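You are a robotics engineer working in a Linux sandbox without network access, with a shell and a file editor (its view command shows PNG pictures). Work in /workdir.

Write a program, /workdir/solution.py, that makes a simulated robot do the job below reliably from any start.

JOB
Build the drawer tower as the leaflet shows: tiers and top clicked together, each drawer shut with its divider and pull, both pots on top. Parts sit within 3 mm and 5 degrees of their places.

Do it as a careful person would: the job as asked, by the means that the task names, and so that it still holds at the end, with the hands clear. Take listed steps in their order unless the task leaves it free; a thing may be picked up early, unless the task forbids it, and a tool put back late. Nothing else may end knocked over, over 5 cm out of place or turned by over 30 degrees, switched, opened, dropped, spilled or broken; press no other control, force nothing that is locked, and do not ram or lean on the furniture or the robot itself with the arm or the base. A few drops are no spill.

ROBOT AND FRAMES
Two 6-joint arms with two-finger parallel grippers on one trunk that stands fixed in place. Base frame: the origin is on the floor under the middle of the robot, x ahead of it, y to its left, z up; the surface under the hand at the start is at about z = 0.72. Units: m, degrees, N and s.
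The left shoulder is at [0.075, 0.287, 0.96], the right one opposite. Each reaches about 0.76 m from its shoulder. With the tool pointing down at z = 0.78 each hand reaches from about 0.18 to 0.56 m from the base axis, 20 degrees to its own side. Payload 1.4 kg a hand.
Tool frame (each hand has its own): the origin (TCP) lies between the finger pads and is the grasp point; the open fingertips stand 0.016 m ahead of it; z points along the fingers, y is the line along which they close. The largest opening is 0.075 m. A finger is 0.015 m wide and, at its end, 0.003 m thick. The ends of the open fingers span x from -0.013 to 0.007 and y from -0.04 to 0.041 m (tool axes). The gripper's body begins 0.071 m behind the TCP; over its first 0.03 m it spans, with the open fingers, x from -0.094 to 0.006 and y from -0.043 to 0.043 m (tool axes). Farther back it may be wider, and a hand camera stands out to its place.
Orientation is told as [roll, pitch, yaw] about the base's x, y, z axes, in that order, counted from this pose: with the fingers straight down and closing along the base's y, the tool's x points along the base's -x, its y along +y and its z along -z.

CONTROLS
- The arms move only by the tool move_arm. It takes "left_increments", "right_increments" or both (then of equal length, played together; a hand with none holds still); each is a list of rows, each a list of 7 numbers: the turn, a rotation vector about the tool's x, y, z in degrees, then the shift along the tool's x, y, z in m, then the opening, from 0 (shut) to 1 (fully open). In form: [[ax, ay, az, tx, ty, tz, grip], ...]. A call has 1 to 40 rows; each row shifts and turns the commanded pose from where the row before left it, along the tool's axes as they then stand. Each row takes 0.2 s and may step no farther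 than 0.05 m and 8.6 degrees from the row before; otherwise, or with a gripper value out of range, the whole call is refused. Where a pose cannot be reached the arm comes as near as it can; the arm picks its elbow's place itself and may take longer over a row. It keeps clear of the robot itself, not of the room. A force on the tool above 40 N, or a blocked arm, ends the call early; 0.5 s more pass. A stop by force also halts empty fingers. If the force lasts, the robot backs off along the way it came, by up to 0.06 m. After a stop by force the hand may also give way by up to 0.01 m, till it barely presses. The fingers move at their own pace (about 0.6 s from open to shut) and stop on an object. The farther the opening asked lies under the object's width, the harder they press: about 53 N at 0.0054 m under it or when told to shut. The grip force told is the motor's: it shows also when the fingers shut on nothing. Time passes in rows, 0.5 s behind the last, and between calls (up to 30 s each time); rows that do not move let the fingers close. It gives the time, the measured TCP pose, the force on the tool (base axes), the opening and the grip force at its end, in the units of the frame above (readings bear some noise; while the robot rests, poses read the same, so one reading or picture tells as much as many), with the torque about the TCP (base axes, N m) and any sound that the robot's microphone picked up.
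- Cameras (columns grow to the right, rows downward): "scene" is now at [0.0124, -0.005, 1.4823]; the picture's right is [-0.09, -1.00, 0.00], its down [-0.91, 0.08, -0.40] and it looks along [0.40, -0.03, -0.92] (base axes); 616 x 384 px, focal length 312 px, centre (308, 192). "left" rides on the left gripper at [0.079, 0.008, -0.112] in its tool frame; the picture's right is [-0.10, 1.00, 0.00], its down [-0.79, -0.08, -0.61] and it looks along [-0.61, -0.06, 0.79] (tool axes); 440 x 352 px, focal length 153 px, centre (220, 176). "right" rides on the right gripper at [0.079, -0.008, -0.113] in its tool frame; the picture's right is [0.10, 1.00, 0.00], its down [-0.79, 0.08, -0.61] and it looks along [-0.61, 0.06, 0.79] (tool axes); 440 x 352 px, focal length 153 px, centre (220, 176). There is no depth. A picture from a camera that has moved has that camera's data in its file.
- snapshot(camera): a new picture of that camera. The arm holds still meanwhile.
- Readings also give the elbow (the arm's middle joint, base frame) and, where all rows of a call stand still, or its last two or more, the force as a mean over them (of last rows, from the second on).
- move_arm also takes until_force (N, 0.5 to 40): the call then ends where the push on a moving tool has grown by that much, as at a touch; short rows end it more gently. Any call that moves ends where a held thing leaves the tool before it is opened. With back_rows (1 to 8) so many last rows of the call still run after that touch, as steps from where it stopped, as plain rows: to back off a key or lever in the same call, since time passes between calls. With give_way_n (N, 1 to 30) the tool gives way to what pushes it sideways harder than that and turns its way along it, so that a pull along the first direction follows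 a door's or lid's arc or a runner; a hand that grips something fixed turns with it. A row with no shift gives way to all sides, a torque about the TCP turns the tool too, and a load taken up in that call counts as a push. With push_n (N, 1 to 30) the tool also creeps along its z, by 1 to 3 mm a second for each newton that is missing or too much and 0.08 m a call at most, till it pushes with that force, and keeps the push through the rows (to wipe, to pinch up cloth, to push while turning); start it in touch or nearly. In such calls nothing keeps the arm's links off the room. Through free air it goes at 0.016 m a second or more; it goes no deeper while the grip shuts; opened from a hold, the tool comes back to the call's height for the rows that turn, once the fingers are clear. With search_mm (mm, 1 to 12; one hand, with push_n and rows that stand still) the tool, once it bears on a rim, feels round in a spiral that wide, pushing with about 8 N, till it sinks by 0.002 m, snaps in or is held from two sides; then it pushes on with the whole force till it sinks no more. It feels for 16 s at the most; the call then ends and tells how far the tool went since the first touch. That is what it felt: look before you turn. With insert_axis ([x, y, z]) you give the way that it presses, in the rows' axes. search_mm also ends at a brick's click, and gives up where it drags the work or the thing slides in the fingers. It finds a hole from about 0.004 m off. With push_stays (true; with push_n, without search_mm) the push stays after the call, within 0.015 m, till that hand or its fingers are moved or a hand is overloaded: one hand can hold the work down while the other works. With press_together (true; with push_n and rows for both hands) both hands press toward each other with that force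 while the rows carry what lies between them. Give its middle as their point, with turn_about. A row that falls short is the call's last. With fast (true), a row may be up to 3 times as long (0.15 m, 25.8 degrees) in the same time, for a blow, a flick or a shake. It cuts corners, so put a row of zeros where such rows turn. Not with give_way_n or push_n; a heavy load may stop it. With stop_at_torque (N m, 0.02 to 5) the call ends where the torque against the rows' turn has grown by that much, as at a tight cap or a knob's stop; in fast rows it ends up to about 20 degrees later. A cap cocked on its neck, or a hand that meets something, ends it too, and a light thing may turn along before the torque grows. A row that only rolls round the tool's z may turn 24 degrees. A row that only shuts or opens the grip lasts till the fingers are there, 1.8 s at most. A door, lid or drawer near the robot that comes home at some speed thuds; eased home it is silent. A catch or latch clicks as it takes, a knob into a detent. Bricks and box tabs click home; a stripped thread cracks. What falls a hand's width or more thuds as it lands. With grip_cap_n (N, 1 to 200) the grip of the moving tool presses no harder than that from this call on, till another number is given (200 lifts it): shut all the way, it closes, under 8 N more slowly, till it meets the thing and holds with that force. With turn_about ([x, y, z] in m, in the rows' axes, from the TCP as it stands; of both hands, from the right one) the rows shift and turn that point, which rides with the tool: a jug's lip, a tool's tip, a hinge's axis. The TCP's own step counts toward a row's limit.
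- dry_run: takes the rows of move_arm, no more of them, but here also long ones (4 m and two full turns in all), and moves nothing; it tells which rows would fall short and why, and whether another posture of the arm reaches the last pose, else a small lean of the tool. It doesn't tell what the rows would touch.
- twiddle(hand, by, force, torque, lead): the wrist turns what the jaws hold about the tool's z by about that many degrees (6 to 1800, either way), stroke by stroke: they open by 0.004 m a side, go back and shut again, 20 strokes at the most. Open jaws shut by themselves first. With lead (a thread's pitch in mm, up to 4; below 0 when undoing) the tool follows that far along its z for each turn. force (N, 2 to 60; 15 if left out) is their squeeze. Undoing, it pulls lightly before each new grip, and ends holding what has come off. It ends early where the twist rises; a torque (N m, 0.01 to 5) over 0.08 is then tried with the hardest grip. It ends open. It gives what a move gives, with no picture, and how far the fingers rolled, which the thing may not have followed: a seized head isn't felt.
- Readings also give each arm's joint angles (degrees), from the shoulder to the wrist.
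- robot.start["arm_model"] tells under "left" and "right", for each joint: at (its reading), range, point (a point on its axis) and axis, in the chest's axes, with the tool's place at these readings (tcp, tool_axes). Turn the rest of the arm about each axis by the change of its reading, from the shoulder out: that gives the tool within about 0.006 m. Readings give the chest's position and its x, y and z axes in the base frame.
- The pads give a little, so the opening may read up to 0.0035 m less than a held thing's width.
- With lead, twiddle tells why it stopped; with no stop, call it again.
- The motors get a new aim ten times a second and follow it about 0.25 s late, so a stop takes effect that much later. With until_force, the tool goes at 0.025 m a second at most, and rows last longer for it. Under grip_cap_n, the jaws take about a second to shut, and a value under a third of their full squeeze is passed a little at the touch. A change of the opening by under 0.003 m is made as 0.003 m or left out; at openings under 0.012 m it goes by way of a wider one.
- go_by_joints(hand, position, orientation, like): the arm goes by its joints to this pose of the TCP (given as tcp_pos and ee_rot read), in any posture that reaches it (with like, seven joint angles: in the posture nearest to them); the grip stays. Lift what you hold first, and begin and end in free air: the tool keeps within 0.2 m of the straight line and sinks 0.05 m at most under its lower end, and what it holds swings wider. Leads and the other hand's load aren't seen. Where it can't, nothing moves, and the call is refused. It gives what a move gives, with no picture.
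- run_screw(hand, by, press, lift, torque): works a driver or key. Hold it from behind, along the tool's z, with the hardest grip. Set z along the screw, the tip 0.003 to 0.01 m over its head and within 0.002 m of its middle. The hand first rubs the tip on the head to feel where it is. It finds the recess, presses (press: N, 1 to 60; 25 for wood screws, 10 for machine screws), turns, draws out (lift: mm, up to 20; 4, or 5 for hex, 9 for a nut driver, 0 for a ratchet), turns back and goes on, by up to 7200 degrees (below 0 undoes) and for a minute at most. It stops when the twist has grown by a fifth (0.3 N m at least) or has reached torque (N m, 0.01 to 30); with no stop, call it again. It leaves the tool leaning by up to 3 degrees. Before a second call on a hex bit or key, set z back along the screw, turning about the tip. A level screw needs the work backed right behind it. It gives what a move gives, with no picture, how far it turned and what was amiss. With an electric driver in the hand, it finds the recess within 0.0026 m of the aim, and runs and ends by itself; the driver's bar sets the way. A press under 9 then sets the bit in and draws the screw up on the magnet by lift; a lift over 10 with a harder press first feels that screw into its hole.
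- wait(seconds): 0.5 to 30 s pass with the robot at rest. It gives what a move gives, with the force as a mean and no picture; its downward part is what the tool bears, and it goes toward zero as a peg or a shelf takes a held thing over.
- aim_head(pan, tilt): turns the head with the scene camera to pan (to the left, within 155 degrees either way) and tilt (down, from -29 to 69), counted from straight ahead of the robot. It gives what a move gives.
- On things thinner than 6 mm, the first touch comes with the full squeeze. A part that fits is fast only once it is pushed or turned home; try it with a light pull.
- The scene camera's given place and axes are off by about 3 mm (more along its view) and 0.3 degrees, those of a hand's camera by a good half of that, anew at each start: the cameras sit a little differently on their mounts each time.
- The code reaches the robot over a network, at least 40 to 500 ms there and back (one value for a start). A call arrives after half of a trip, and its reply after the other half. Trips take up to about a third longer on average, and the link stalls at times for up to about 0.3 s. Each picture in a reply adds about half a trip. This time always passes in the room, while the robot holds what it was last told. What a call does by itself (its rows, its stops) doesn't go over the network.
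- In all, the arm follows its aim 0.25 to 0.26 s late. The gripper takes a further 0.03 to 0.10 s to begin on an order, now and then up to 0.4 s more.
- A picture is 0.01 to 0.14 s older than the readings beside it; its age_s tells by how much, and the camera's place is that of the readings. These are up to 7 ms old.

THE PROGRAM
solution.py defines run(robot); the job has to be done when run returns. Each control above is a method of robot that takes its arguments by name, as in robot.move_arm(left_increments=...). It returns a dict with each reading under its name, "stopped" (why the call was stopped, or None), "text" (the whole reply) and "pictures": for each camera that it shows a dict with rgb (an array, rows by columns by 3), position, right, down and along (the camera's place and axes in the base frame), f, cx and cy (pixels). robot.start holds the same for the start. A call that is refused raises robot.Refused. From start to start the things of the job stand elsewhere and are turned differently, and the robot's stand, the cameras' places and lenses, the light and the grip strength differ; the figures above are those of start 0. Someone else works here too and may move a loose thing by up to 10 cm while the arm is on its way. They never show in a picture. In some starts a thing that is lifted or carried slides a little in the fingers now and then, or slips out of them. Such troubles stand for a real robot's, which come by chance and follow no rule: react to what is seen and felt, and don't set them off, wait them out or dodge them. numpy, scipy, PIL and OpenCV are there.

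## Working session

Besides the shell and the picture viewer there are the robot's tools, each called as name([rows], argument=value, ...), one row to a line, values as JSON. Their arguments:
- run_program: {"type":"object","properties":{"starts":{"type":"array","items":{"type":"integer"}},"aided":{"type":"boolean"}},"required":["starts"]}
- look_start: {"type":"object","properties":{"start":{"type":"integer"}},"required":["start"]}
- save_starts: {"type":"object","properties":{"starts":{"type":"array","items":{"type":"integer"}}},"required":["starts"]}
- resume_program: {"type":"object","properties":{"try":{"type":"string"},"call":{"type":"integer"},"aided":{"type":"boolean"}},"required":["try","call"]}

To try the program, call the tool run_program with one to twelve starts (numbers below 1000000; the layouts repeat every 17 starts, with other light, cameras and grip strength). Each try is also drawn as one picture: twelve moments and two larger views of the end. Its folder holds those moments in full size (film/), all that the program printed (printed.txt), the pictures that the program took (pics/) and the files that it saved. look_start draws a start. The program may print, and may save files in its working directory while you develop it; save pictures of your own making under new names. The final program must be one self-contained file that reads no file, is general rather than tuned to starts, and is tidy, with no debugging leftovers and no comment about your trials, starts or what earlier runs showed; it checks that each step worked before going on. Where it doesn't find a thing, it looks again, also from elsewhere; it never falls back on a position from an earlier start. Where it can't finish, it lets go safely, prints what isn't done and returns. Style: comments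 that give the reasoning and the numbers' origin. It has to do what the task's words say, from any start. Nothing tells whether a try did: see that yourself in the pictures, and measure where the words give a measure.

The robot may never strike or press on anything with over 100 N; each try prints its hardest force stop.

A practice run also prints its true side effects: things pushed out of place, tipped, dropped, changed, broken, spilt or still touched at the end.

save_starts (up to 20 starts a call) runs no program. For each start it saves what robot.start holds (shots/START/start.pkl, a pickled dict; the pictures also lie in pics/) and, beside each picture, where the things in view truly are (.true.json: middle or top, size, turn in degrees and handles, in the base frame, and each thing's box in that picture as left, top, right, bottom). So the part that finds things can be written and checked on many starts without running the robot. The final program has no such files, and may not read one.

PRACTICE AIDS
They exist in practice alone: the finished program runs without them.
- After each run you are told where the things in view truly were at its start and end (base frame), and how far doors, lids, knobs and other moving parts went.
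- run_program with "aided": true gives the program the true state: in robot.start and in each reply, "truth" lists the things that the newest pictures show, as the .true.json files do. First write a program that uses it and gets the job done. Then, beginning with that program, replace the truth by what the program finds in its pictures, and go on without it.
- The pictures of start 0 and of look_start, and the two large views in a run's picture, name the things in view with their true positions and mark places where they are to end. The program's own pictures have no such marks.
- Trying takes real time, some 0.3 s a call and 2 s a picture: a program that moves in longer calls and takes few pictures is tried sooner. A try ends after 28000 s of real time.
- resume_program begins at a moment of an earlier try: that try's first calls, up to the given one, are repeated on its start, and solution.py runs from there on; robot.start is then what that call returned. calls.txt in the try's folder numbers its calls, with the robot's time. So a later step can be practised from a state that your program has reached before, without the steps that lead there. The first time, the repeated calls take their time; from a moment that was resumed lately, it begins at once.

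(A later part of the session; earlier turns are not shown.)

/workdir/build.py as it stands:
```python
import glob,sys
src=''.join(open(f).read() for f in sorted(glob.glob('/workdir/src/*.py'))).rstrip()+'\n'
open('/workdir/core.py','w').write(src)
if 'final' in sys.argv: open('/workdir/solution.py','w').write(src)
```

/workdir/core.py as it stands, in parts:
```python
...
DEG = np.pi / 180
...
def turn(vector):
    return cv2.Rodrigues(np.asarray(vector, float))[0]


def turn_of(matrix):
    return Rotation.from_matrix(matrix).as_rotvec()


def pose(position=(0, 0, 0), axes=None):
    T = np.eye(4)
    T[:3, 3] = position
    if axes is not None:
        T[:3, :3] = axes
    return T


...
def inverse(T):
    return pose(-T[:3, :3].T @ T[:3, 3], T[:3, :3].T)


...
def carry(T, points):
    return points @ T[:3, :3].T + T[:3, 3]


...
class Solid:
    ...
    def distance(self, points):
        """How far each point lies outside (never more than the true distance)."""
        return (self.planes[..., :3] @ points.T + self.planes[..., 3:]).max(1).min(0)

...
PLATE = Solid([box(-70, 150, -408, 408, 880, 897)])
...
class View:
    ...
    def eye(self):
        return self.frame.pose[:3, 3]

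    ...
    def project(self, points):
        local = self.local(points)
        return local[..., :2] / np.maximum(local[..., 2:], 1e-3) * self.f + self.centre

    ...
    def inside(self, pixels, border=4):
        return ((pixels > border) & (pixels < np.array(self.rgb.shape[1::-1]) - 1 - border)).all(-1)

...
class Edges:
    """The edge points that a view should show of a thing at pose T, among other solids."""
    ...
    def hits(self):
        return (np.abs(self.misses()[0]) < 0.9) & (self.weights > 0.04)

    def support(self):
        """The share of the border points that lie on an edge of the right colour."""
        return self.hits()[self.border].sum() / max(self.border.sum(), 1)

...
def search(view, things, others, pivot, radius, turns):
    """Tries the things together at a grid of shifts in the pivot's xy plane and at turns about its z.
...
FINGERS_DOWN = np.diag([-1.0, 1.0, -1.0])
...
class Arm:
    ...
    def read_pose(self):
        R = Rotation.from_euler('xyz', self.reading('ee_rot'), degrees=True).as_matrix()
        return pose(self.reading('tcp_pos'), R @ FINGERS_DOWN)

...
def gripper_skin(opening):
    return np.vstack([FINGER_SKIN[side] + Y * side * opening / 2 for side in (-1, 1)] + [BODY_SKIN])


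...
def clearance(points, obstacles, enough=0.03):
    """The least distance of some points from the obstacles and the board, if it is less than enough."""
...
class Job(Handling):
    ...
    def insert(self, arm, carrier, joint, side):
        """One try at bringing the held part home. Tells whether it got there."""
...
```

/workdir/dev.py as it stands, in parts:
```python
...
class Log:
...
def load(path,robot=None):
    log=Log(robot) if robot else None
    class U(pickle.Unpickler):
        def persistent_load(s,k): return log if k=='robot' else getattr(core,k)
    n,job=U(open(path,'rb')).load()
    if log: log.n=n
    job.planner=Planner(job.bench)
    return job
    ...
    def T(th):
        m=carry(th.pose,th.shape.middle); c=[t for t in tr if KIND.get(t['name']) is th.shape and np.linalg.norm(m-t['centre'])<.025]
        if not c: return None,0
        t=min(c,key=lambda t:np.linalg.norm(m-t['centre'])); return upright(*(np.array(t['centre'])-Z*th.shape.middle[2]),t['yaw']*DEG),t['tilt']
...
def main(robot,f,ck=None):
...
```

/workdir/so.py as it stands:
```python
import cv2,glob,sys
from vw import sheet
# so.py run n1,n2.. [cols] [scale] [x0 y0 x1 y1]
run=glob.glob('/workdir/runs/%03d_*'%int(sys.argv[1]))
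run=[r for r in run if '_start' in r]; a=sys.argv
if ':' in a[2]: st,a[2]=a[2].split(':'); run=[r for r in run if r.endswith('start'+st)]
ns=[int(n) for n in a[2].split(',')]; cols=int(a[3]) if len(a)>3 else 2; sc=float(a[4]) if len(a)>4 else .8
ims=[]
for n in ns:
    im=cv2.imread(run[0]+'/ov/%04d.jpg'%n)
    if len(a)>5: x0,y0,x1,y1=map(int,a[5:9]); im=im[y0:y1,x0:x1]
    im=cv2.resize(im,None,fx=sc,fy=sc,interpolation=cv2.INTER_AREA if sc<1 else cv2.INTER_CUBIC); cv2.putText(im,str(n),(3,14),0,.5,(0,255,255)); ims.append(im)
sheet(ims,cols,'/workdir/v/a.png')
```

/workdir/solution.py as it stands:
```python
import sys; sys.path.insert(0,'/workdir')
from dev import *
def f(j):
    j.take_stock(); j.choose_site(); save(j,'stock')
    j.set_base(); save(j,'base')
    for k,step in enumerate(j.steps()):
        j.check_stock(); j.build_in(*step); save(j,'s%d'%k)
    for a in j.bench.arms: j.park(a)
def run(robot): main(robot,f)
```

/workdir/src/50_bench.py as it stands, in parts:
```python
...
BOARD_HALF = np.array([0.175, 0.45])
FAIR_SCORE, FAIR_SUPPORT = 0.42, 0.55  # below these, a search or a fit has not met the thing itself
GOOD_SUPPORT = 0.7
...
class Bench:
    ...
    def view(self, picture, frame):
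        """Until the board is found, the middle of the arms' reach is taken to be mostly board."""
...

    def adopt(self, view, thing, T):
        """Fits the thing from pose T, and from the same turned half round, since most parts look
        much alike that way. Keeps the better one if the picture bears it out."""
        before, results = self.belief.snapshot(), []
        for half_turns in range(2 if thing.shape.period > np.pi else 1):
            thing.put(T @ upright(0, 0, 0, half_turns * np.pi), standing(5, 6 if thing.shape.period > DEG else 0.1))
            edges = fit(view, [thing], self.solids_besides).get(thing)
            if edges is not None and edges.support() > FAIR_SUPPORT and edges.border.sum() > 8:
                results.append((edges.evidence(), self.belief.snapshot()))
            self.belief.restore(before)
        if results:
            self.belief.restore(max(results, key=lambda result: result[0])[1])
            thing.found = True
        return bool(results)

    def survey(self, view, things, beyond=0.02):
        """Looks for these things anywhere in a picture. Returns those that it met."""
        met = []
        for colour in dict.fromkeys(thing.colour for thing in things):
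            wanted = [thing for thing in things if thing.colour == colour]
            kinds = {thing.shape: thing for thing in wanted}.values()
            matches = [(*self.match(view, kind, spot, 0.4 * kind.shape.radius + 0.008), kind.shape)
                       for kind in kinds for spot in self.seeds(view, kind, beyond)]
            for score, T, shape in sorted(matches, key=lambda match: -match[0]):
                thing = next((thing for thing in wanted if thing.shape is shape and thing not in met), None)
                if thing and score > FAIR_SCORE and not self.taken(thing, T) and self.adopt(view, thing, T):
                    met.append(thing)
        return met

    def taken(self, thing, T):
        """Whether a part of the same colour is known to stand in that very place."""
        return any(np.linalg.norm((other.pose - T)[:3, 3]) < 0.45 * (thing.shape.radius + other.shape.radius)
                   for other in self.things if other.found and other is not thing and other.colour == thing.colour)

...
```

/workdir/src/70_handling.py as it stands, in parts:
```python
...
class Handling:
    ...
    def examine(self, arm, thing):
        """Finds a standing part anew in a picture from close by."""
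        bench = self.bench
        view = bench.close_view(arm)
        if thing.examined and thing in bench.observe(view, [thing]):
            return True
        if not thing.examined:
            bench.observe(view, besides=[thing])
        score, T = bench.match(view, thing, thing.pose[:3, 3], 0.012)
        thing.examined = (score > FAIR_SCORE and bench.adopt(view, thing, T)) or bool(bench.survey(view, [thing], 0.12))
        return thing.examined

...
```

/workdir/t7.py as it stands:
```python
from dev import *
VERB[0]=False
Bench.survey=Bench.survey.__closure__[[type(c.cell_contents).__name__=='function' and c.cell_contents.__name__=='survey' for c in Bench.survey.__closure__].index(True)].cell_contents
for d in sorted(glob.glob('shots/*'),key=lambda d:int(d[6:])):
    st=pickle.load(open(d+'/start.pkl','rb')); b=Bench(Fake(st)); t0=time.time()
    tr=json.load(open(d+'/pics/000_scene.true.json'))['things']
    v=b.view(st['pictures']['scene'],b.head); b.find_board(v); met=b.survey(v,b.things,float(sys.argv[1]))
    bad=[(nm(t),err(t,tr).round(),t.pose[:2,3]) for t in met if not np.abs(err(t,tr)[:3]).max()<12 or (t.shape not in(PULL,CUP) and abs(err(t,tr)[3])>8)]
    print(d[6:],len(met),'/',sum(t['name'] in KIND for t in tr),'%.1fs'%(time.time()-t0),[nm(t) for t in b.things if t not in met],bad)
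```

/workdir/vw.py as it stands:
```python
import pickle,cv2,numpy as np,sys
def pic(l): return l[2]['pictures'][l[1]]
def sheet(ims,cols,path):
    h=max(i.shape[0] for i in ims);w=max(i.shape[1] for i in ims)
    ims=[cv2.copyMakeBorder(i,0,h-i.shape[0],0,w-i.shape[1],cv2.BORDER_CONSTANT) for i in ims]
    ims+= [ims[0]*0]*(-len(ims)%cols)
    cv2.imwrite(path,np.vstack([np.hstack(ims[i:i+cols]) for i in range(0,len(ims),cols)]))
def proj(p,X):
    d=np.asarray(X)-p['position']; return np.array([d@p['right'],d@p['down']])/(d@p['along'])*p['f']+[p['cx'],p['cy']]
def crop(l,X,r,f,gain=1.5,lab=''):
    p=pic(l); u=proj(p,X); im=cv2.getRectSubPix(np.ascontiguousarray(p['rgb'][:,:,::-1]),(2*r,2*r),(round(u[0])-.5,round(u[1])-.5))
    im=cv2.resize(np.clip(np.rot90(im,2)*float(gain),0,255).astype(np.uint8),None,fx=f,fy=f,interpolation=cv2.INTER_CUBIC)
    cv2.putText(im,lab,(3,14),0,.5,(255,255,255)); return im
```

```bash
cd /workdir && python3 - <<'E'
p='src/50_bench.py'; s=open(p).read()
s=s.replace('''    def adopt(self, view, thing, T):
        """Fits the thing from pose T, and from the same turned half round, since most parts look
        much alike that way. Keeps the better one if the picture bears it out."""''','''    def adopt(self, view, thing, T, whole):
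        """Fits the thing from pose T, and from the same turned half round, since most parts look much
        alike that way. Keeps the better one if the picture bears out that share of the whole thing."""''')
s=s.replace('''            if edges is not None and edges.support() > FAIR_SUPPORT and edges.border.sum() > 8:
''','''            if edges and min(edges.support(), edges.hits().mean()) > FAIR_SUPPORT and edges.border.sum() > 8 \\
                    and edges.hits().sum() > whole * len(Edges(view, thing, thing.pose, [])):
''')
s=s.replace('''                if thing and score > FAIR_SCORE and not self.taken(thing, T) and self.adopt(view, thing, T):''','''                if thing and score > FAIR_SCORE and view.inside(view.project(T[:3, 3]), 25) and not self.taken(thing, T) \\
                        and self.adopt(view, thing, T, 0.65):''')
s=s.replace("FAIR_SCORE, FAIR_SUPPORT = 0.42, 0.55","FAIR_SCORE, FAIR_SUPPORT = 0.42, 0.62")
open(p,'w').write(s)
p='src/70_handling.py'; s=open(p).read()
s=s.replace("bench.adopt(view, thing, T))","bench.adopt(view, thing, T, 0.3))")
open(p,'w').write(s)
E
python3 build.py; python3 t7.py 0.12 | cut -c1-250
```

```text
0 12 / 15 18.1s ['teal_tier', 'divider', 'pull'] [('pull', array([-13.,  -1.,  -0., 127.]), array([ 0.26 , -0.418]))]
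1 11 / 15 16.4s ['teal_tier', 'top_tray', 'divider', 'pull'] []
2 11 / 15 13.3s ['pink_tier', 'teal_tier', 'drawer', 'drawer'] []
3 9 / 15 9.0s ['pink_tier', 'teal_tier', 'drawer', 'divider', 'divider', 'divider'] [('clip_pot', array([ 1.,  6., -0., 17.]), array([ 0.359, -0.031]))]
4 8 / 15 15.7s ['pink_tier', 'top_tray', 'drawer', 'pen_cup', 'divider', 'divider', 'divider'] []
5 10 / 15 13.2s ['pink_tier', 'top_tray', 'divider', 'divider', 'divider'] [('drawer', array([ -4.,  -1.,   1., 180.]), array([ 0.259, -0.022])), ('drawer', array([ -2.,   3.,   1., 180.]), array([0.252, 0.245]))]
6 11 / 15 9.7s ['pink_tier', 'divider', 'divider', 'divider'] []
7 8 / 15 13.6s ['pink_tier', 'top_tray', 'drawer', 'divider', 'divider', 'divider', 'pull'] []
8 12 / 15 9.3s ['teal_tier', 'divider', 'divider'] []
9 12 / 15 6.7s ['pink_tier', 'teal_tier', 'drawer'] [('clip_pot', array([-3., -1., -0., 10.]), array([0.453, 0.072]))]
10 8 / 15 12.8s ['pink_tier', 'teal_tier', 'top_tray', 'divider', 'divider', 'pull', 'pull'] []
11 13 / 15 15.3s ['pink_tier', 'teal_tier'] []
12 8 / 15 14.6s ['pink_tier', 'teal_tier', 'top_tray', 'pen_cup', 'divider', 'divider', 'divider'] [('drawer', array([ -0.,   4.,   1., 180.]), array([0.335, 0.229]))]
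13 10 / 15 10.0s ['teal_tier', 'top_tray', 'divider', 'divider', 'divider'] [('drawer', array([  -5.,    1.,    1., -180.]), array([0.3  , 0.136]))]
14 8 / 15 11.0s ['pink_tier', 'top_tray', 'drawer', 'divider', 'divider', 'divider', 'pull'] []
15 10 / 15 14.7s ['pink_tier', 'teal_tier', 'drawer', 'drawer', 'divider'] []
16 7 / 15 11.7s ['pink_tier', 'top_tray', 'drawer', 'clip_pot', 'divider', 'divider', 'divider', 'pull'] []
100 12 / 15 11.7s ['pink_tier', 'teal_tier', 'drawer'] []
101 8 / 15 14.1s ['pink_tier', 'top_tray', 'drawer', 'pen_cup', 'divider', 'divider', 'pull'] []
102 14 / 15 16.7s ['teal_tier'] []
103 10 / 15 10.8s ['teal_tier', 'drawer', 'divider', 'divider', 'pull'] []
104 11 / 15 7.5s ['pink_tier', 'top_tray', 'drawer', 'pen_cup'] []
105 9 / 15 12.5s ['pink_tier', 'teal_tier', 'drawer', 'divider', 'divider', 'divider'] []
106 14 / 15 16.9s ['pink_tier'] []
107 12 / 15 16.3s ['top_tray', 'divider', 'pull'] []
108 8 / 15 10.2s ['pink_tier', 'top_tray', 'pen_cup', 'divider', 'divider', 'divider', 'pull'] []
109 10 / 15 9.7s ['pink_tier', 'top_tray', 'drawer', 'divider', 'pull'] []
110 10 / 15 12.8s ['teal_tier', 'top_tray', 'divider', 'divider', 'divider'] []
111 12 / 15 9.8s ['pink_tier', 'teal_tier', 'drawer'] [('clip_pot', array([-4.,  3., -0., 12.]), array([0.452, 0.076]))]
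112 9 / 15 14.1s ['pink_tier', 'teal_tier', 'top_tray', 'divider', 'divider', 'divider'] []
113 13 / 15 12.7s ['pink_tier', 'drawer'] []
114 9 / 15 13.7s ['pink_tier', 'teal_tier', 'top_tray', 'pen_cup', 'divider', 'divider'] []
115 14 / 15 11.6s ['teal_tier'] []
116 6 / 15 15.5s ['pink_tier', 'teal_tier', 'top_tray', 'drawer', 'divider', 'divider', 'divider', 'pull', 'pull'] []
117 7 / 15 8.4s ['pink_tier', 'teal_tier', 'top_tray', 'drawer', 'divider', 'divider', 'divider', 'pull'] []
118 10 / 15 8.5s ['purple_tier', 'pink_tier', 'top_tray', 'drawer', 'pull'] []
119 10 / 15 15.3s ['teal_tier', 'top_tray', 'drawer', 'divider', 'divider'] []
```

run_program(starts=[1], aided=true)

```text
start 1: the program ran to its end; ended at 194 s after 90 calls; force stops 0; side effects: none; picture: runs/024_start1/film.png
truly, at the start (base frame, m): drawer tier middle [0.428, -0.024, 0.751], turned -89.0 degrees; drawer pull middle [0.296, -0.273, 0.736], turned 97.0 degrees; small drawer middle [0.311, 0.165, 0.743], turned 35.0 degrees; drawer divider middle [0.491, -0.323, 0.741], turned -89.0 degrees; drawer pull middle [0.199, -0.228, 0.736], turned -104.0 degrees; small drawer middle [0.255, -0.084, 0.743], turned -85.0 degrees; drawer divider middle [0.439, -0.324, 0.741], turned -89.0 degrees; drawer divider middle [0.387, -0.325, 0.741], turned -89.0 degrees; drawer pull middle [0.308, -0.373, 0.736], turned 168.0 degrees; small drawer middle [0.226, 0.316, 0.743], turned 169.0 degrees; pen cup middle [0.286, -0.184, 0.756], turned -69.0 degrees; clip pot middle [0.31, 0.048, 0.743], turned 12.0 degrees; drawer tier middle [0.466, 0.338, 0.751], turned 29.0 degrees; drawer tier middle [0.492, 0.112, 0.751], turned 84.0 degrees; top tray middle [0.486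, -0.184, 0.736], turned 37.0 degrees; work board middle [0.358, -0.026, 0.727], turned -89.0 degrees
truly, at the end (base frame, m): drawer tier middle [0.342, -0.022, 0.751], turned -45.0 degrees; drawer pull middle [0.296, -0.273, 0.736], turned 97.0 degrees; small drawer middle [0.341, -0.023, 0.75], turned -45.0 degrees; drawer divider middle [0.491, -0.323, 0.741], turned -89.0 degrees; drawer pull middle [0.199, -0.228, 0.736], turned -104.0 degrees; small drawer middle [0.24, -0.43, 0.743], turned -179.0 degrees; drawer divider middle [0.439, -0.324, 0.741], turned -89.0 degrees; drawer divider middle [0.387, -0.325, 0.741], turned -89.0 degrees; drawer pull middle [0.308, -0.373, 0.736], turned 168.0 degrees; small drawer middle [0.226, 0.316, 0.743], turned 169.0 degrees; pen cup middle [0.286, -0.184, 0.756], turned -69.0 degrees; clip pot middle [0.252, 0.07, 0.743], turned 47.0 degrees; drawer tier middle [0.466, 0.338, 0.751], turned 29.0 degrees; drawer tier middle [0.492, 0.112, 0.751], turned 84.0 degrees; top tray middle [0.486, -0.184, 0.736], turned 37.0 degrees; work board middle [0.358, -0.026, 0.727], turned -89.0 degrees
Traceback (most recent call last):
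  File "/workdir/core.py", line 1347, in go
    raise Setback('the arm was stopped on its way')
core.Setback: the arm was stopped on its way
```

```bash
cd /workdir && cat > lg.sh <<'E'
#!/bin/bash
# lg.sh RUN[:start] [tail n] : log of a run
r=${1%%:*}; s=${1#*:}; [ "$s" = "$1" ] && s='*'
for d in runs/$(printf %03d $r)_start$s; do echo "## $d"; grep -v '^    ' $d/log.txt | tail -n ${2:-300} | sed -e 's/_tier//g; s/  */ /g' | cut -c1-${3:-170}; done
E
chmod +x lg.sh; ./lg.sh 24
```

```text
## runs/024_start1
 survey n=3 15 wanted; not met: []
 look 5 1.8s drawer:135/1.00/0.96 drawer:96/0.96/0.92 teal:156/0.92/0.89 purple:155/0.77/0.87
 look 7 0.1s purple:160/1.00/0.98 teal:112/0.96/0.95 top_tray:114/0.94/0.91 drawer:63/1.00/0.94
 look 9 0.1s drawer:89/0.99/0.96 pink:190/0.97/0.98 drawer:7/1.00/1.00 teal:56/0.93/0.92
 look 12 0.8s top_tray:132/0.98/0.97 purple:40/0.78/0.83 teal:42/0.71/0.57
 look 14 0.1s 
 look 16 0.1s drawer:134/1.00/0.99 purple:37/0.86/0.86 drawer:151/1.00/0.97
 look 18 0.1s top_tray:102/0.99/0.96 purple:57/0.84/0.90
== checkpoint stock call 18 t=66 real 84
 look 20 0.1s purple:158/0.94/0.90 teal:93/0.99/0.99
 grasp drawer right [-8. 58. 31.] x [1. 0. 0.] w 2.0 n=23
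 put_down drawer [ 0.239 -0.43 ]
 look 26 0.1s top_tray:117/0.91/0.94 drawer:133/1.00/0.99
 look 31 0.1s top_tray:119/0.89/0.95 drawer:157/0.92/0.93
 look 34 0.1s drawer:124/0.98/0.98 purple:96/0.82/0.90 teal:37/0.78/0.80 top_tray:152/0.80/0.87
 grasp clip_pot left [ 0. 0. 32.] x [-1. 0. 0.] w 39.0 n=36
 put_down clip_pot [0.251 0.07 ]
 look 39 0.1s drawer:17/0.88/0.96 purple:164/0.84/0.86 drawer:168/0.89/0.88 teal:77/0.84/0.86 clip_pot:84/0.96/0.86
 look 44 0.1s drawer:54/0.89/0.91 purple:166/0.78/0.85 drawer:130/0.90/0.87 teal:40/0.88/0.90 clip_pot:110/0.91/0.94
 look 47 0.0s top_tray:136/0.94/0.93 teal:140/0.94/0.96
 grasp purple right [ 48. -12. 35.] x [ 0. -1. 0.] w 8.3 n=52
 put_down purple [ 0.34 -0.02]
 look 55 0.1s top_tray:121/0.93/0.93 drawer:83/0.99/0.95 drawer:87/0.95/0.90 purple:106/0.95/0.94
 look 60 0.1s top_tray:141/0.95/0.94 drawer:123/1.00/0.98 teal:20/0.85/0.85 drawer:143/0.83/0.85 purple:114/0.96/0.96
== checkpoint base call 60 t=130 real 171
 MOVED ['divider', 'divider', 'divider', 'pull']
 survey n=63 4 wanted; not met: ['pull']
 look 65 0.1s drawer:134/1.00/0.99 top_tray:53/0.92/0.96 purple:170/0.94/0.95
 survey n=65 1 wanted; not met: ['pull']
 look 67 0.1s purple:98/0.90/0.95 drawer:99/0.99/0.97 drawer:155/0.98/0.96
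 survey n=67 1 wanted; not met: []
STEP drawer [0.31 0.165] n=67
 look 70 0.0s purple:129/0.98/0.99 teal:94/0.89/0.88 drawer:108/0.95/0.96 pink:34/1.00/0.86
 grasp drawer left [-19. -58. 40.] x [-1. 0. 0.] w 2.0 n=72
 look 75 0.4s teal:139/0.90/0.93 drawer:156/0.94/0.85 drawer:120/0.99/0.97 purple:134/0.96/0.96 JUMP drawer [ 3. 0.1 4.8 -0.2 5.5 -0.1]
 look 78 0.1s teal:107/0.90/0.91 drawer:156/0.96/0.89 drawer:120/1.00/0.96 purple:67/0.97/0.86
 look 81 0.1s drawer:156/0.99/0.87 drawer:17/1.00/0.96 purple:167/0.96/0.96
 insert drawer 1 OK [ 0.6 0.7 1.6 -0.2 0.1 0.2] true [0. 1.1 1.8 0. ] tilt 1
 look 84 0.1s teal:114/0.89/0.89 top_tray:40/0.82/0.82 drawer:156/0.97/0.86 purple:174/0.97/0.98 drawer:86/1.00/0.94
 built drawer [ 0.2 0.5 0. 0. 0. -0. ] true [ 0. 1.1 -0.2 0. ] tilt 0
== checkpoint s0 call 84 t=171 real 228
 MOVED ['pink', 'teal']
 survey n=87 2 wanted; not met: []
STEP pull [ 0.198 -0.228] n=87
 look 89 0.0s top_tray:136/0.77/0.90
!! [90 t=194 move_arm] stopped in row 32 (right hand): the arm was blocked (arm near the robot's body); the commanded pose is now the measured one right hand out of reach
Traceback (most recent call last):
 File "/workdir/dev.py", line 75, in main
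 File "solution.py", line 7, in f
 File "/workdir/dev.py", line 61, in g
 File "/workdir/core.py", line 1647, in build_in
 File "/workdir/core.py", line 1601, in fetch
 File "/workdir/core.py", line 1475, in take
 File "/workdir/core.py", line 1353, in travel_to
 File "/workdir/core.py", line 1338, in travel
 File "/workdir/core.py", line 1347, in go
core.Setback: the arm was stopped on its way
```

```bash
cd /workdir && cat > cl.py <<'E'
# cl.py RUN[:start] a b : calls
from dev import *
def rundir(a):
    r,_,s=a.partition(':'); return glob.glob('runs/%03d_start%s'%(int(r),s or '*'))[0]
if __name__=='__main__':
  for n,name,kw,r in pickle.load(open(rundir(sys.argv[1])+'/calls.pkl','rb')):
    if int(sys.argv[2])<=n<=int(sys.argv[3]):
        s='left' if 'left_increments' in kw or kw.get('hand')=='left' else 'right'
        print(n,name,{k[:5]:(len(v) if isinstance(v,list) else v) for k,v in kw.items()},*[r.get(s+'_'+k,'') for k in('tcp_pos','ee_rot','joint angles','wrist_force','gripper_width')],r.get('stopped') or '')
E
python3 cl.py 24 88 90; python3 so.py 24 12,14,34,89 2 .7
```

```text
88 move_arm {'right': 11} [0.2009, -0.2517, 0.7962] [4.8, 16.2, -58.0] [-10.9, 5.3, 0.0, 153.4, 29.0, 74.9, 46.7] [3.3, -0.5, -1.5] 0.0253 
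89 snapshot {'camer': 'right'}      
90 move_arm {'right': 33} [0.1991, -0.1875, 0.8493] [-1.9, 9.3, 77.0] [50.6, 4.0, 0.0, 134.5, 49.1, 95.8, -26.1] [-0.4, -0.2, -2.0] 0.0382 stopped in row 32 (right hand): the arm was blocked (arm near the robot's body); the commanded pose is now the measured one
```

View /workdir/v/a.png

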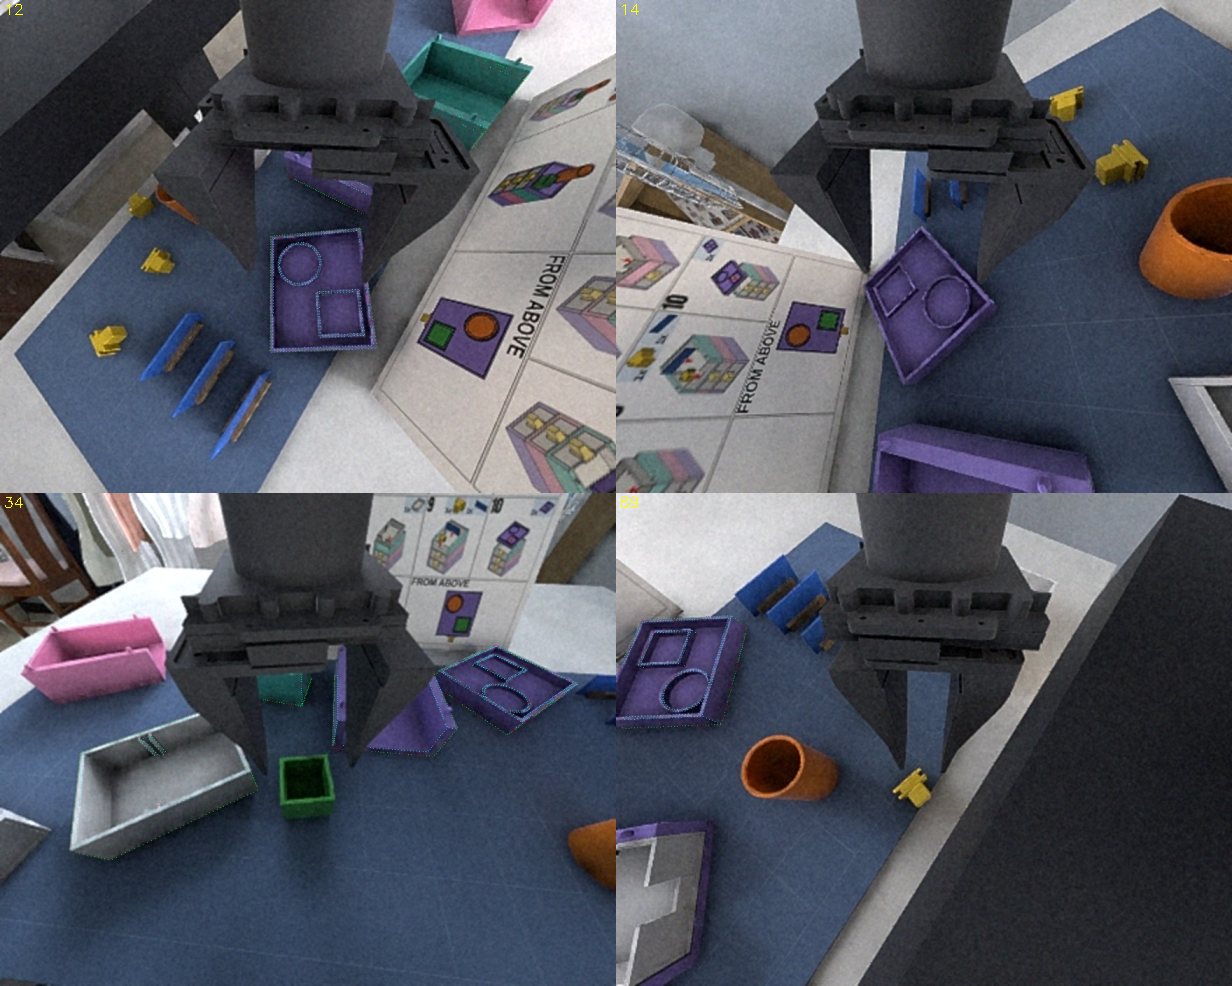

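```bash
cd /workdir && cp solution.py full.py && cat > solution.py <<'E'
import sys; sys.path.insert(0,'/workdir')
from dev import *
import re
def f(j):
    b=j.bench; arm=b.arms[1]; r=b.robot
    first=True
    for z in (.745,.80,.86):
      for lean in (0,25):
        for yaw in range(-150,180,30):
            R=turn(lean*DEG*Y)@turn(yaw*DEG*Z)@FINGERS_DOWN
            T0=arm.read_pose(); Ts=[pose((.32-.005*k,-.22,z),R) for k in range(39)]
            steps=[inverse(a)@c for a,c in zip([T0]+Ts,Ts)]
            rows=[np.r_[np.degrees(turn_of(T[:3,:3])),T[:3,3],.4].tolist() for T in steps]
            t=r.dry_run(right_increments=rows)['text']
            if first: print(t[:900]); first=False
            m=re.search(r'rows? (\d+)[^\n]*',t)
            if m:
                k=int(m.group(1))-1; T=Ts[k]
                print(z,lean,yaw,'x %.3f'%T[0,3],'clear %.0f'%(clearance(carry(T,gripper_skin(.03)),[(PLATE,np.eye(4),None)],.1)*1e3 if 0 else PLATE.distance(carry(T,gripper_skin(.03))).min()*1e3),'body' in t,m.group(0)[:90])
def run(robot): main(robot,f)
E
```

```text
(no output)
```

run_program(starts=[1])

```text
start 1: the program ran to its end; ended at 11 s after 66 calls; force stops 0; side effects: none; picture: runs/025_start1/film.png
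truly, at the start (base frame, m): drawer tier middle [0.428, -0.024, 0.751], turned -89.0 degrees; drawer pull middle [0.296, -0.273, 0.736], turned 97.0 degrees; small drawer middle [0.311, 0.165, 0.743], turned 35.0 degrees; drawer divider middle [0.491, -0.323, 0.741], turned -89.0 degrees; drawer pull middle [0.199, -0.228, 0.736], turned -104.0 degrees; small drawer middle [0.255, -0.084, 0.743], turned -85.0 degrees; drawer divider middle [0.439, -0.324, 0.741], turned -89.0 degrees; drawer divider middle [0.387, -0.325, 0.741], turned -89.0 degrees; drawer pull middle [0.308, -0.373, 0.736], turned 168.0 degrees; small drawer middle [0.226, 0.316, 0.743], turned 169.0 degrees; pen cup middle [0.286, -0.184, 0.756], turned -69.0 degrees; clip pot middle [0.31, 0.048, 0.743], turned 12.0 degrees; drawer tier middle [0.466, 0.338, 0.751], turned 29.0 degrees; drawer tier middle [0.492, 0.112, 0.751], turned 84.0 degrees; top tray middle [0.486, -0.184, 0.736], turned 37.0 degrees; work board middle [0.358, -0.026, 0.727], turned -89.0 degrees
truly, at the end (base frame, m): drawer tier middle [0.428, -0.024, 0.751], turned -89.0 degrees; drawer pull middle [0.296, -0.273, 0.736], turned 97.0 degrees; small drawer middle [0.311, 0.165, 0.743], turned 35.0 degrees; drawer divider middle [0.491, -0.323, 0.741], turned -89.0 degrees; drawer pull middle [0.199, -0.228, 0.736], turned -104.0 degrees; small drawer middle [0.255, -0.084, 0.743], turned -85.0 degrees; drawer divider middle [0.439, -0.324, 0.741], turned -89.0 degrees; drawer divider middle [0.387, -0.325, 0.741], turned -89.0 degrees; drawer pull middle [0.308, -0.373, 0.736], turned 168.0 degrees; small drawer middle [0.226, 0.316, 0.743], turned 169.0 degrees; pen cup middle [0.286, -0.184, 0.756], turned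 -69.0 degrees; clip pot middle [0.31, 0.048, 0.743], turned 12.0 degrees; drawer tier middle [0.466, 0.338, 0.751], turned 29.0 degrees; drawer tier middle [0.492, 0.112, 0.751], turned 84.0 degrees; top tray middle [0.486, -0.184, 0.736], turned 37.0 degrees; work board middle [0.358, -0.026, 0.727], turned -89.0 degrees
```

```bash
cd /workdir && ./lg.sh 25 100 150
```

```text
## runs/025_start1
right hand would fall short: row 1, 2, 3, 4, 5, 6, 7, 8, 9, 10, 11, 12, 13, 14, 15, 16, 17, 18, 19, 20, 21, 22, 23, 24, 25, 26, 27, 28, 29, 30, 31, 32
0.745 0 -150 x 0.320 clear 67 False row 1, 2, 3, 4, 5, 6, 7, 8, 9, 10, 11, 12, 13, 14, 15, 16, 17, 18, 19, 20, 21, 22, 23, 24,
0.745 0 -120 x 0.320 clear 86 False row 1, 2, 3, 4, 5, 6, 7, 8, 9, 10, 11, 12, 13, 14, 15, 16, 17, 18, 19, 20, 21, 22, 23, 24,
0.745 0 -90 x 0.220 clear 34 True row 21, 22, 23, 24, 25, 26, 27, 28, 29, 30, 31, 32, 33, 34, 35, 36, 37, 38, 39 (row 21: th
0.745 0 -60 x 0.220 clear 0 True row 21, 22, 23, 24, 25, 26, 27, 28, 29, 30, 31, 32, 33, 34, 35, 36, 37, 38, 39 (row 21: th
0.745 0 -30 x 0.245 clear 0 True row 16, 17, 18, 19, 20, 21, 22, 23, 24, 25, 26, 27, 28, 29, 30, 31, 32, 33, 34, 35, 36, 37
0.745 0 0 x 0.250 clear 0 True row 15, 16, 17, 18, 19, 20, 21, 22, 23, 24, 25, 26, 27, 28, 29, 30, 31, 32, 33, 34, 35, 36
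0.745 0 30 x 0.240 clear 0 True row 17, 18, 19, 20, 21, 22, 23, 24, 25, 26, 27, 28, 29, 30, 31, 32, 33, 34, 35, 36, 37, 38
0.745 0 60 x 0.215 clear 0 True row 22, 23, 24, 25, 26, 27, 28, 29, 30, 31, 32, 33, 34, 35, 36, 37, 38, 39 (row 22: the ar
0.745 0 90 x 0.220 clear 34 True row 21, 22, 23, 24, 25, 26, 27, 28, 29, 30, 31, 32, 33, 34, 35, 36, 37, 38, 39 (row 21: th
0.745 0 120 x 0.260 clear 34 True row 13, 14, 15, 16, 17, 18, 19, 20, 21, 22, 23, 24, 25, 26, 27, 28, 29, 30, 31, 32, 33, 34
0.745 0 150 x 0.320 clear 67 False row 1, 2, 3, 4, 5, 6, 7, 8, 9, 10, 11, 12, 13, 14, 15, 16, 17, 18, 19, 20, 21, 22, 23, 24,
0.745 25 -150 x 0.320 clear 100 False row 1, 2, 3, 4, 5, 6, 7, 8, 9, 10, 11, 12, 13, 14, 15, 16, 17, 18, 19, 20, 21, 22, 23, 24,
0.745 25 -120 x 0.320 clear 119 False row 1, 2, 3, 4, 5, 6, 7, 8, 9, 10, 11, 12, 13, 14, 15, 16, 17, 18, 19, 20, 21, 22, 23, 24,
0.745 25 -90 x 0.195 clear 43 True row 26, 27, 28, 29, 30, 31, 32, 33, 34, 35, 36, 37, 38, 39 (row 26: the arm would meet the
0.745 25 -60 x 0.190 clear 17 True row 27, 28, 29, 30, 31, 32, 33, 34, 35, 36, 37, 38, 39 (row 27: the arm would meet the rob
0.745 25 -30 x 0.175 clear -7 True row 30, 31, 32, 33, 34, 35, 36, 37, 38, 39 (row 30: the arm would meet the robot's body; s
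0.745 25 0 x 0.140 clear -8 True row 37, 38, 39 (row 37: the arm would meet the robot's body; short by 0.007 m and 0.0 degr
0.745 25 30 x 0.175 clear -7 True row 30, 31, 32, 33, 34, 35, 36, 37, 38, 39 (row 30: the arm would meet the robot's body; s
0.745 25 60 x 0.190 clear 17 True row 27, 28, 29, 30, 31, 32, 33, 34, 35, 36, 37, 38, 39 (row 27: the arm would meet the rob
0.745 25 90 x 0.195 clear 43 True row 26, 27, 28, 29, 30, 31, 32, 33, 34, 35, 36, 37, 38, 39 (row 26: the arm would meet the
0.745 25 120 x 0.225 clear 33 True row 20, 21, 22, 23, 24, 25, 26, 27, 28, 29, 30, 31, 32, 33, 34, 35, 36, 37, 38, 39 (row 20
0.745 25 150 x 0.320 clear 100 False row 1, 2, 3, 4, 5, 6, 7, 8, 9, 10, 11, 12, 13, 14, 15, 16, 17, 18, 19, 20, 21, 22, 23, 24,
0.8 0 -150 x 0.320 clear 67 False row 1, 2, 3, 4, 5, 6, 7, 8, 9, 10, 11, 12, 13, 14, 15, 16, 17, 18, 19, 20, 21, 22, 23, 24,
0.8 0 -120 x 0.320 clear 86 False row 1, 2, 3, 4, 5, 6, 7, 8, 9, 10, 11, 12, 13, 14, 15, 16, 17, 18, 19, 20, 21, 22, 23, 24,
0.8 0 -90 x 0.220 clear 27 True row 21, 22, 23, 24, 25, 26, 27, 28, 29, 30, 31, 32, 33, 34, 35, 36, 37, 38, 39 (row 21: th
0.8 0 -60 x 0.215 clear 1 True row 22, 23, 24, 25, 26, 27, 28, 29, 30, 31, 32, 33, 34, 35, 36, 37, 38, 39 (row 22: the ar
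0.8 0 -30 x 0.195 clear 1 True row 26, 27, 28, 29, 30, 31, 32, 33, 34, 35, 36, 37, 38, 39 (row 26: the arm would meet the
0.8 0 0 x 0.165 clear 1 True row 32, 33, 34, 35, 36, 37, 38, 39 (row 32: the arm would meet the robot's body; short by 
0.8 0 30 x 0.195 clear 1 True row 26, 27, 28, 29, 30, 31, 32, 33, 34, 35, 36, 37, 38, 39 (row 26: the arm would meet the
0.8 0 60 x 0.215 clear 1 True row 22, 23, 24, 25, 26, 27, 28, 29, 30, 31, 32, 33, 34, 35, 36, 37, 38, 39 (row 22: the ar
0.8 0 90 x 0.220 clear 27 True row 21, 22, 23, 24, 25, 26, 27, 28, 29, 30, 31, 32, 33, 34, 35, 36, 37, 38, 39 (row 21: th
0.8 0 120 x 0.260 clear 26 True row 13, 14, 15, 16, 17, 18, 19, 20, 21, 22, 23, 24, 25, 26, 27, 28, 29, 30, 31, 32, 33, 34
0.8 0 150 x 0.320 clear 67 False row 1, 2, 3, 4, 5, 6, 7, 8, 9, 10, 11, 12, 13, 14, 15, 16, 17, 18, 19, 20, 21, 22, 23, 24,
0.8 25 -150 x 0.320 clear 100 False row 1, 2, 3, 4, 5, 6, 7, 8, 9, 10, 11, 12, 13, 14, 15, 16, 17, 18, 19, 20, 21, 22, 23, 24,
0.8 25 -120 x 0.320 clear 119 False row 1, 2, 3, 4, 5, 6, 7, 8, 9, 10, 11, 12, 13, 14, 15, 16, 17, 18, 19, 20, 21, 22, 23, 24,
0.8 25 -90 x 0.200 clear 36 True row 25, 26, 27, 28, 29, 30, 31, 32, 33, 34, 35, 36, 37, 38, 39 (row 25: the arm would meet
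0.8 25 -60 x 0.200 clear 27 True row 25, 26, 27, 28, 29, 30, 31, 32, 33, 34, 35, 36, 37, 38, 39 (row 25: the arm would meet
0.8 25 -30 x 0.190 clear 20 True row 27, 28, 29, 30, 31, 32, 33, 34, 35, 36, 37, 38, 39 (row 27: the arm would meet the rob
0.8 25 0 x 0.170 clear 19 True row 31, 32, 33, 34, 35, 36, 37, 38, 39 (row 31: the arm would meet the robot's body; short
0.8 25 30 x 0.190 clear 20 True row 27, 28, 29, 30, 31, 32, 33, 34, 35, 36, 37, 38, 39 (row 27: the arm would meet the rob
0.8 25 60 x 0.200 clear 27 True row 25, 26, 27, 28, 29, 30, 31, 32, 33, 34, 35, 36, 37, 38, 39 (row 25: the arm would meet
0.8 25 90 x 0.200 clear 36 True row 25, 26, 27, 28, 29, 30, 31, 32, 33, 34, 35, 36, 37, 38, 39 (row 25: the arm would meet
0.8 25 120 x 0.210 clear 9 True row 23, 24, 25, 26, 27, 28, 29, 30, 31, 32, 33, 34, 35, 36, 37, 38, 39 (row 23: the arm wo
0.8 25 150 x 0.320 clear 100 False row 1, 2, 3, 4, 5, 6, 7, 8, 9, 10, 11, 12, 13, 14, 15, 16, 17, 18, 19, 20, 21, 22, 23, 24,
0.86 0 -150 x 0.320 clear 67 False row 1, 2, 3, 4, 5, 6, 7, 8, 9, 10, 11, 12, 13, 14, 15, 16, 17, 18, 19, 20, 21, 22, 23, 24,
0.86 0 -120 x 0.320 clear 86 False row 1, 2, 3, 4, 5, 6, 7, 8, 9, 10, 11, 12, 13, 14, 15, 16, 17, 18, 19, 20, 21, 22, 23, 24,
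0.86 0 -90 x 0.200 clear 13 True row 25, 26, 27, 28, 29, 30, 31, 32, 33, 34, 35, 36, 37, 38, 39 (row 25: the arm would meet
0.86 0 -60 x 0.200 clear 14 True row 25, 26, 27, 28, 29, 30, 31, 32, 33, 34, 35, 36, 37, 38, 39 (row 25: the arm would meet
0.86 0 -30 x 0.185 clear 11 True row 28, 29, 30, 31, 32, 33, 34, 35, 36, 37, 38, 39 (row 28: the arm would meet the robot's
0.86 0 0 x 0.165 clear 8 True row 32, 33, 34, 35, 36, 37, 38, 39 (row 32: the arm would meet the robot's body; short by 
0.86 0 30 x 0.200 clear 25 True row 25, 26, 27, 28, 29, 30, 31, 32, 33, 34, 35, 36, 37, 38, 39 (row 25: the arm would meet
0.86 0 60 x 0.200 clear 14 True row 25, 26, 27, 28, 29, 30, 31, 32, 33, 34, 35, 36, 37, 38, 39 (row 25: the arm would meet
0.86 0 90 x 0.200 clear 13 True row 25, 26, 27, 28, 29, 30, 31, 32, 33, 34, 35, 36, 37, 38, 39 (row 25: the arm would meet
0.86 0 120 x 0.205 clear -0 True row 24, 25, 26, 27, 28, 29, 30, 31, 32, 33, 34, 35, 36, 37, 38, 39 (row 24: the arm would 
0.86 0 150 x 0.320 clear 67 False row 1, 2, 3, 4, 5, 6, 7, 8, 9, 10, 11, 26, 27, 28, 29, 30, 31, 32, 33, 34, 35, 36, 37, 38,
0.86 25 -150 x 0.320 clear 100 False row 1, 2, 3, 4, 5, 6, 7, 8, 9, 10, 11, 12, 13, 14, 15, 16, 17, 18, 19, 20, 21, 22, 23, 24,
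0.86 25 -120 x 0.320 clear 119 False row 1, 2, 3, 4, 5, 6, 7, 8, 9, 10, 11, 12, 13, 14, 15, 16, 17, 18, 19, 20, 21, 22, 23, 24,
0.86 25 -90 x 0.150 clear -8 True row 35, 36, 37, 38, 39 (row 35: the arm would meet the robot's body; short by 0.006 m and 
0.86 25 -60 x 0.190 clear 20 True row 27, 28, 29, 30, 31, 32, 33, 34, 35, 36, 37, 38, 39 (row 27: the arm would meet the rob
0.86 25 -30 x 0.190 clear 24 True row 27, 28, 29, 30, 31, 32, 33, 34, 35, 36, 37, 38, 39 (row 27: the arm would meet the rob
0.86 25 0 x 0.170 clear 15 True row 31, 32, 33, 34, 35, 36, 37, 38, 39 (row 31: the arm would meet the robot's body; short
0.86 25 30 x 0.190 clear 24 True row 27, 28, 29, 30, 31, 32, 33, 34, 35, 36, 37, 38, 39 (row 27: the arm would meet the rob
0.86 25 60 x 0.190 clear 20 True row 27, 28, 29, 30, 31, 32, 33, 34, 35, 36, 37, 38, 39 (row 27: the arm would meet the rob
0.86 25 90 x 0.140 clear -8 True row 37, 38, 39 (row 37: the arm would meet the robot's body; short by 0.007 m and 0.0 degr
0.86 25 120 x 0.190 clear 8 True row 27, 28, 29, 30, 31, 32, 33, 34, 35, 36, 37, 38, 39 (row 27: the arm would meet the rob
0.86 25 150 x 0.320 clear 100 False row 1, 2, 3, 4, 5, 6, 7, 8, 9, 10, 11, 12, 13, 14, 15, 16, 17, 18, 19, 20, 21, 22, 23, 24,
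```

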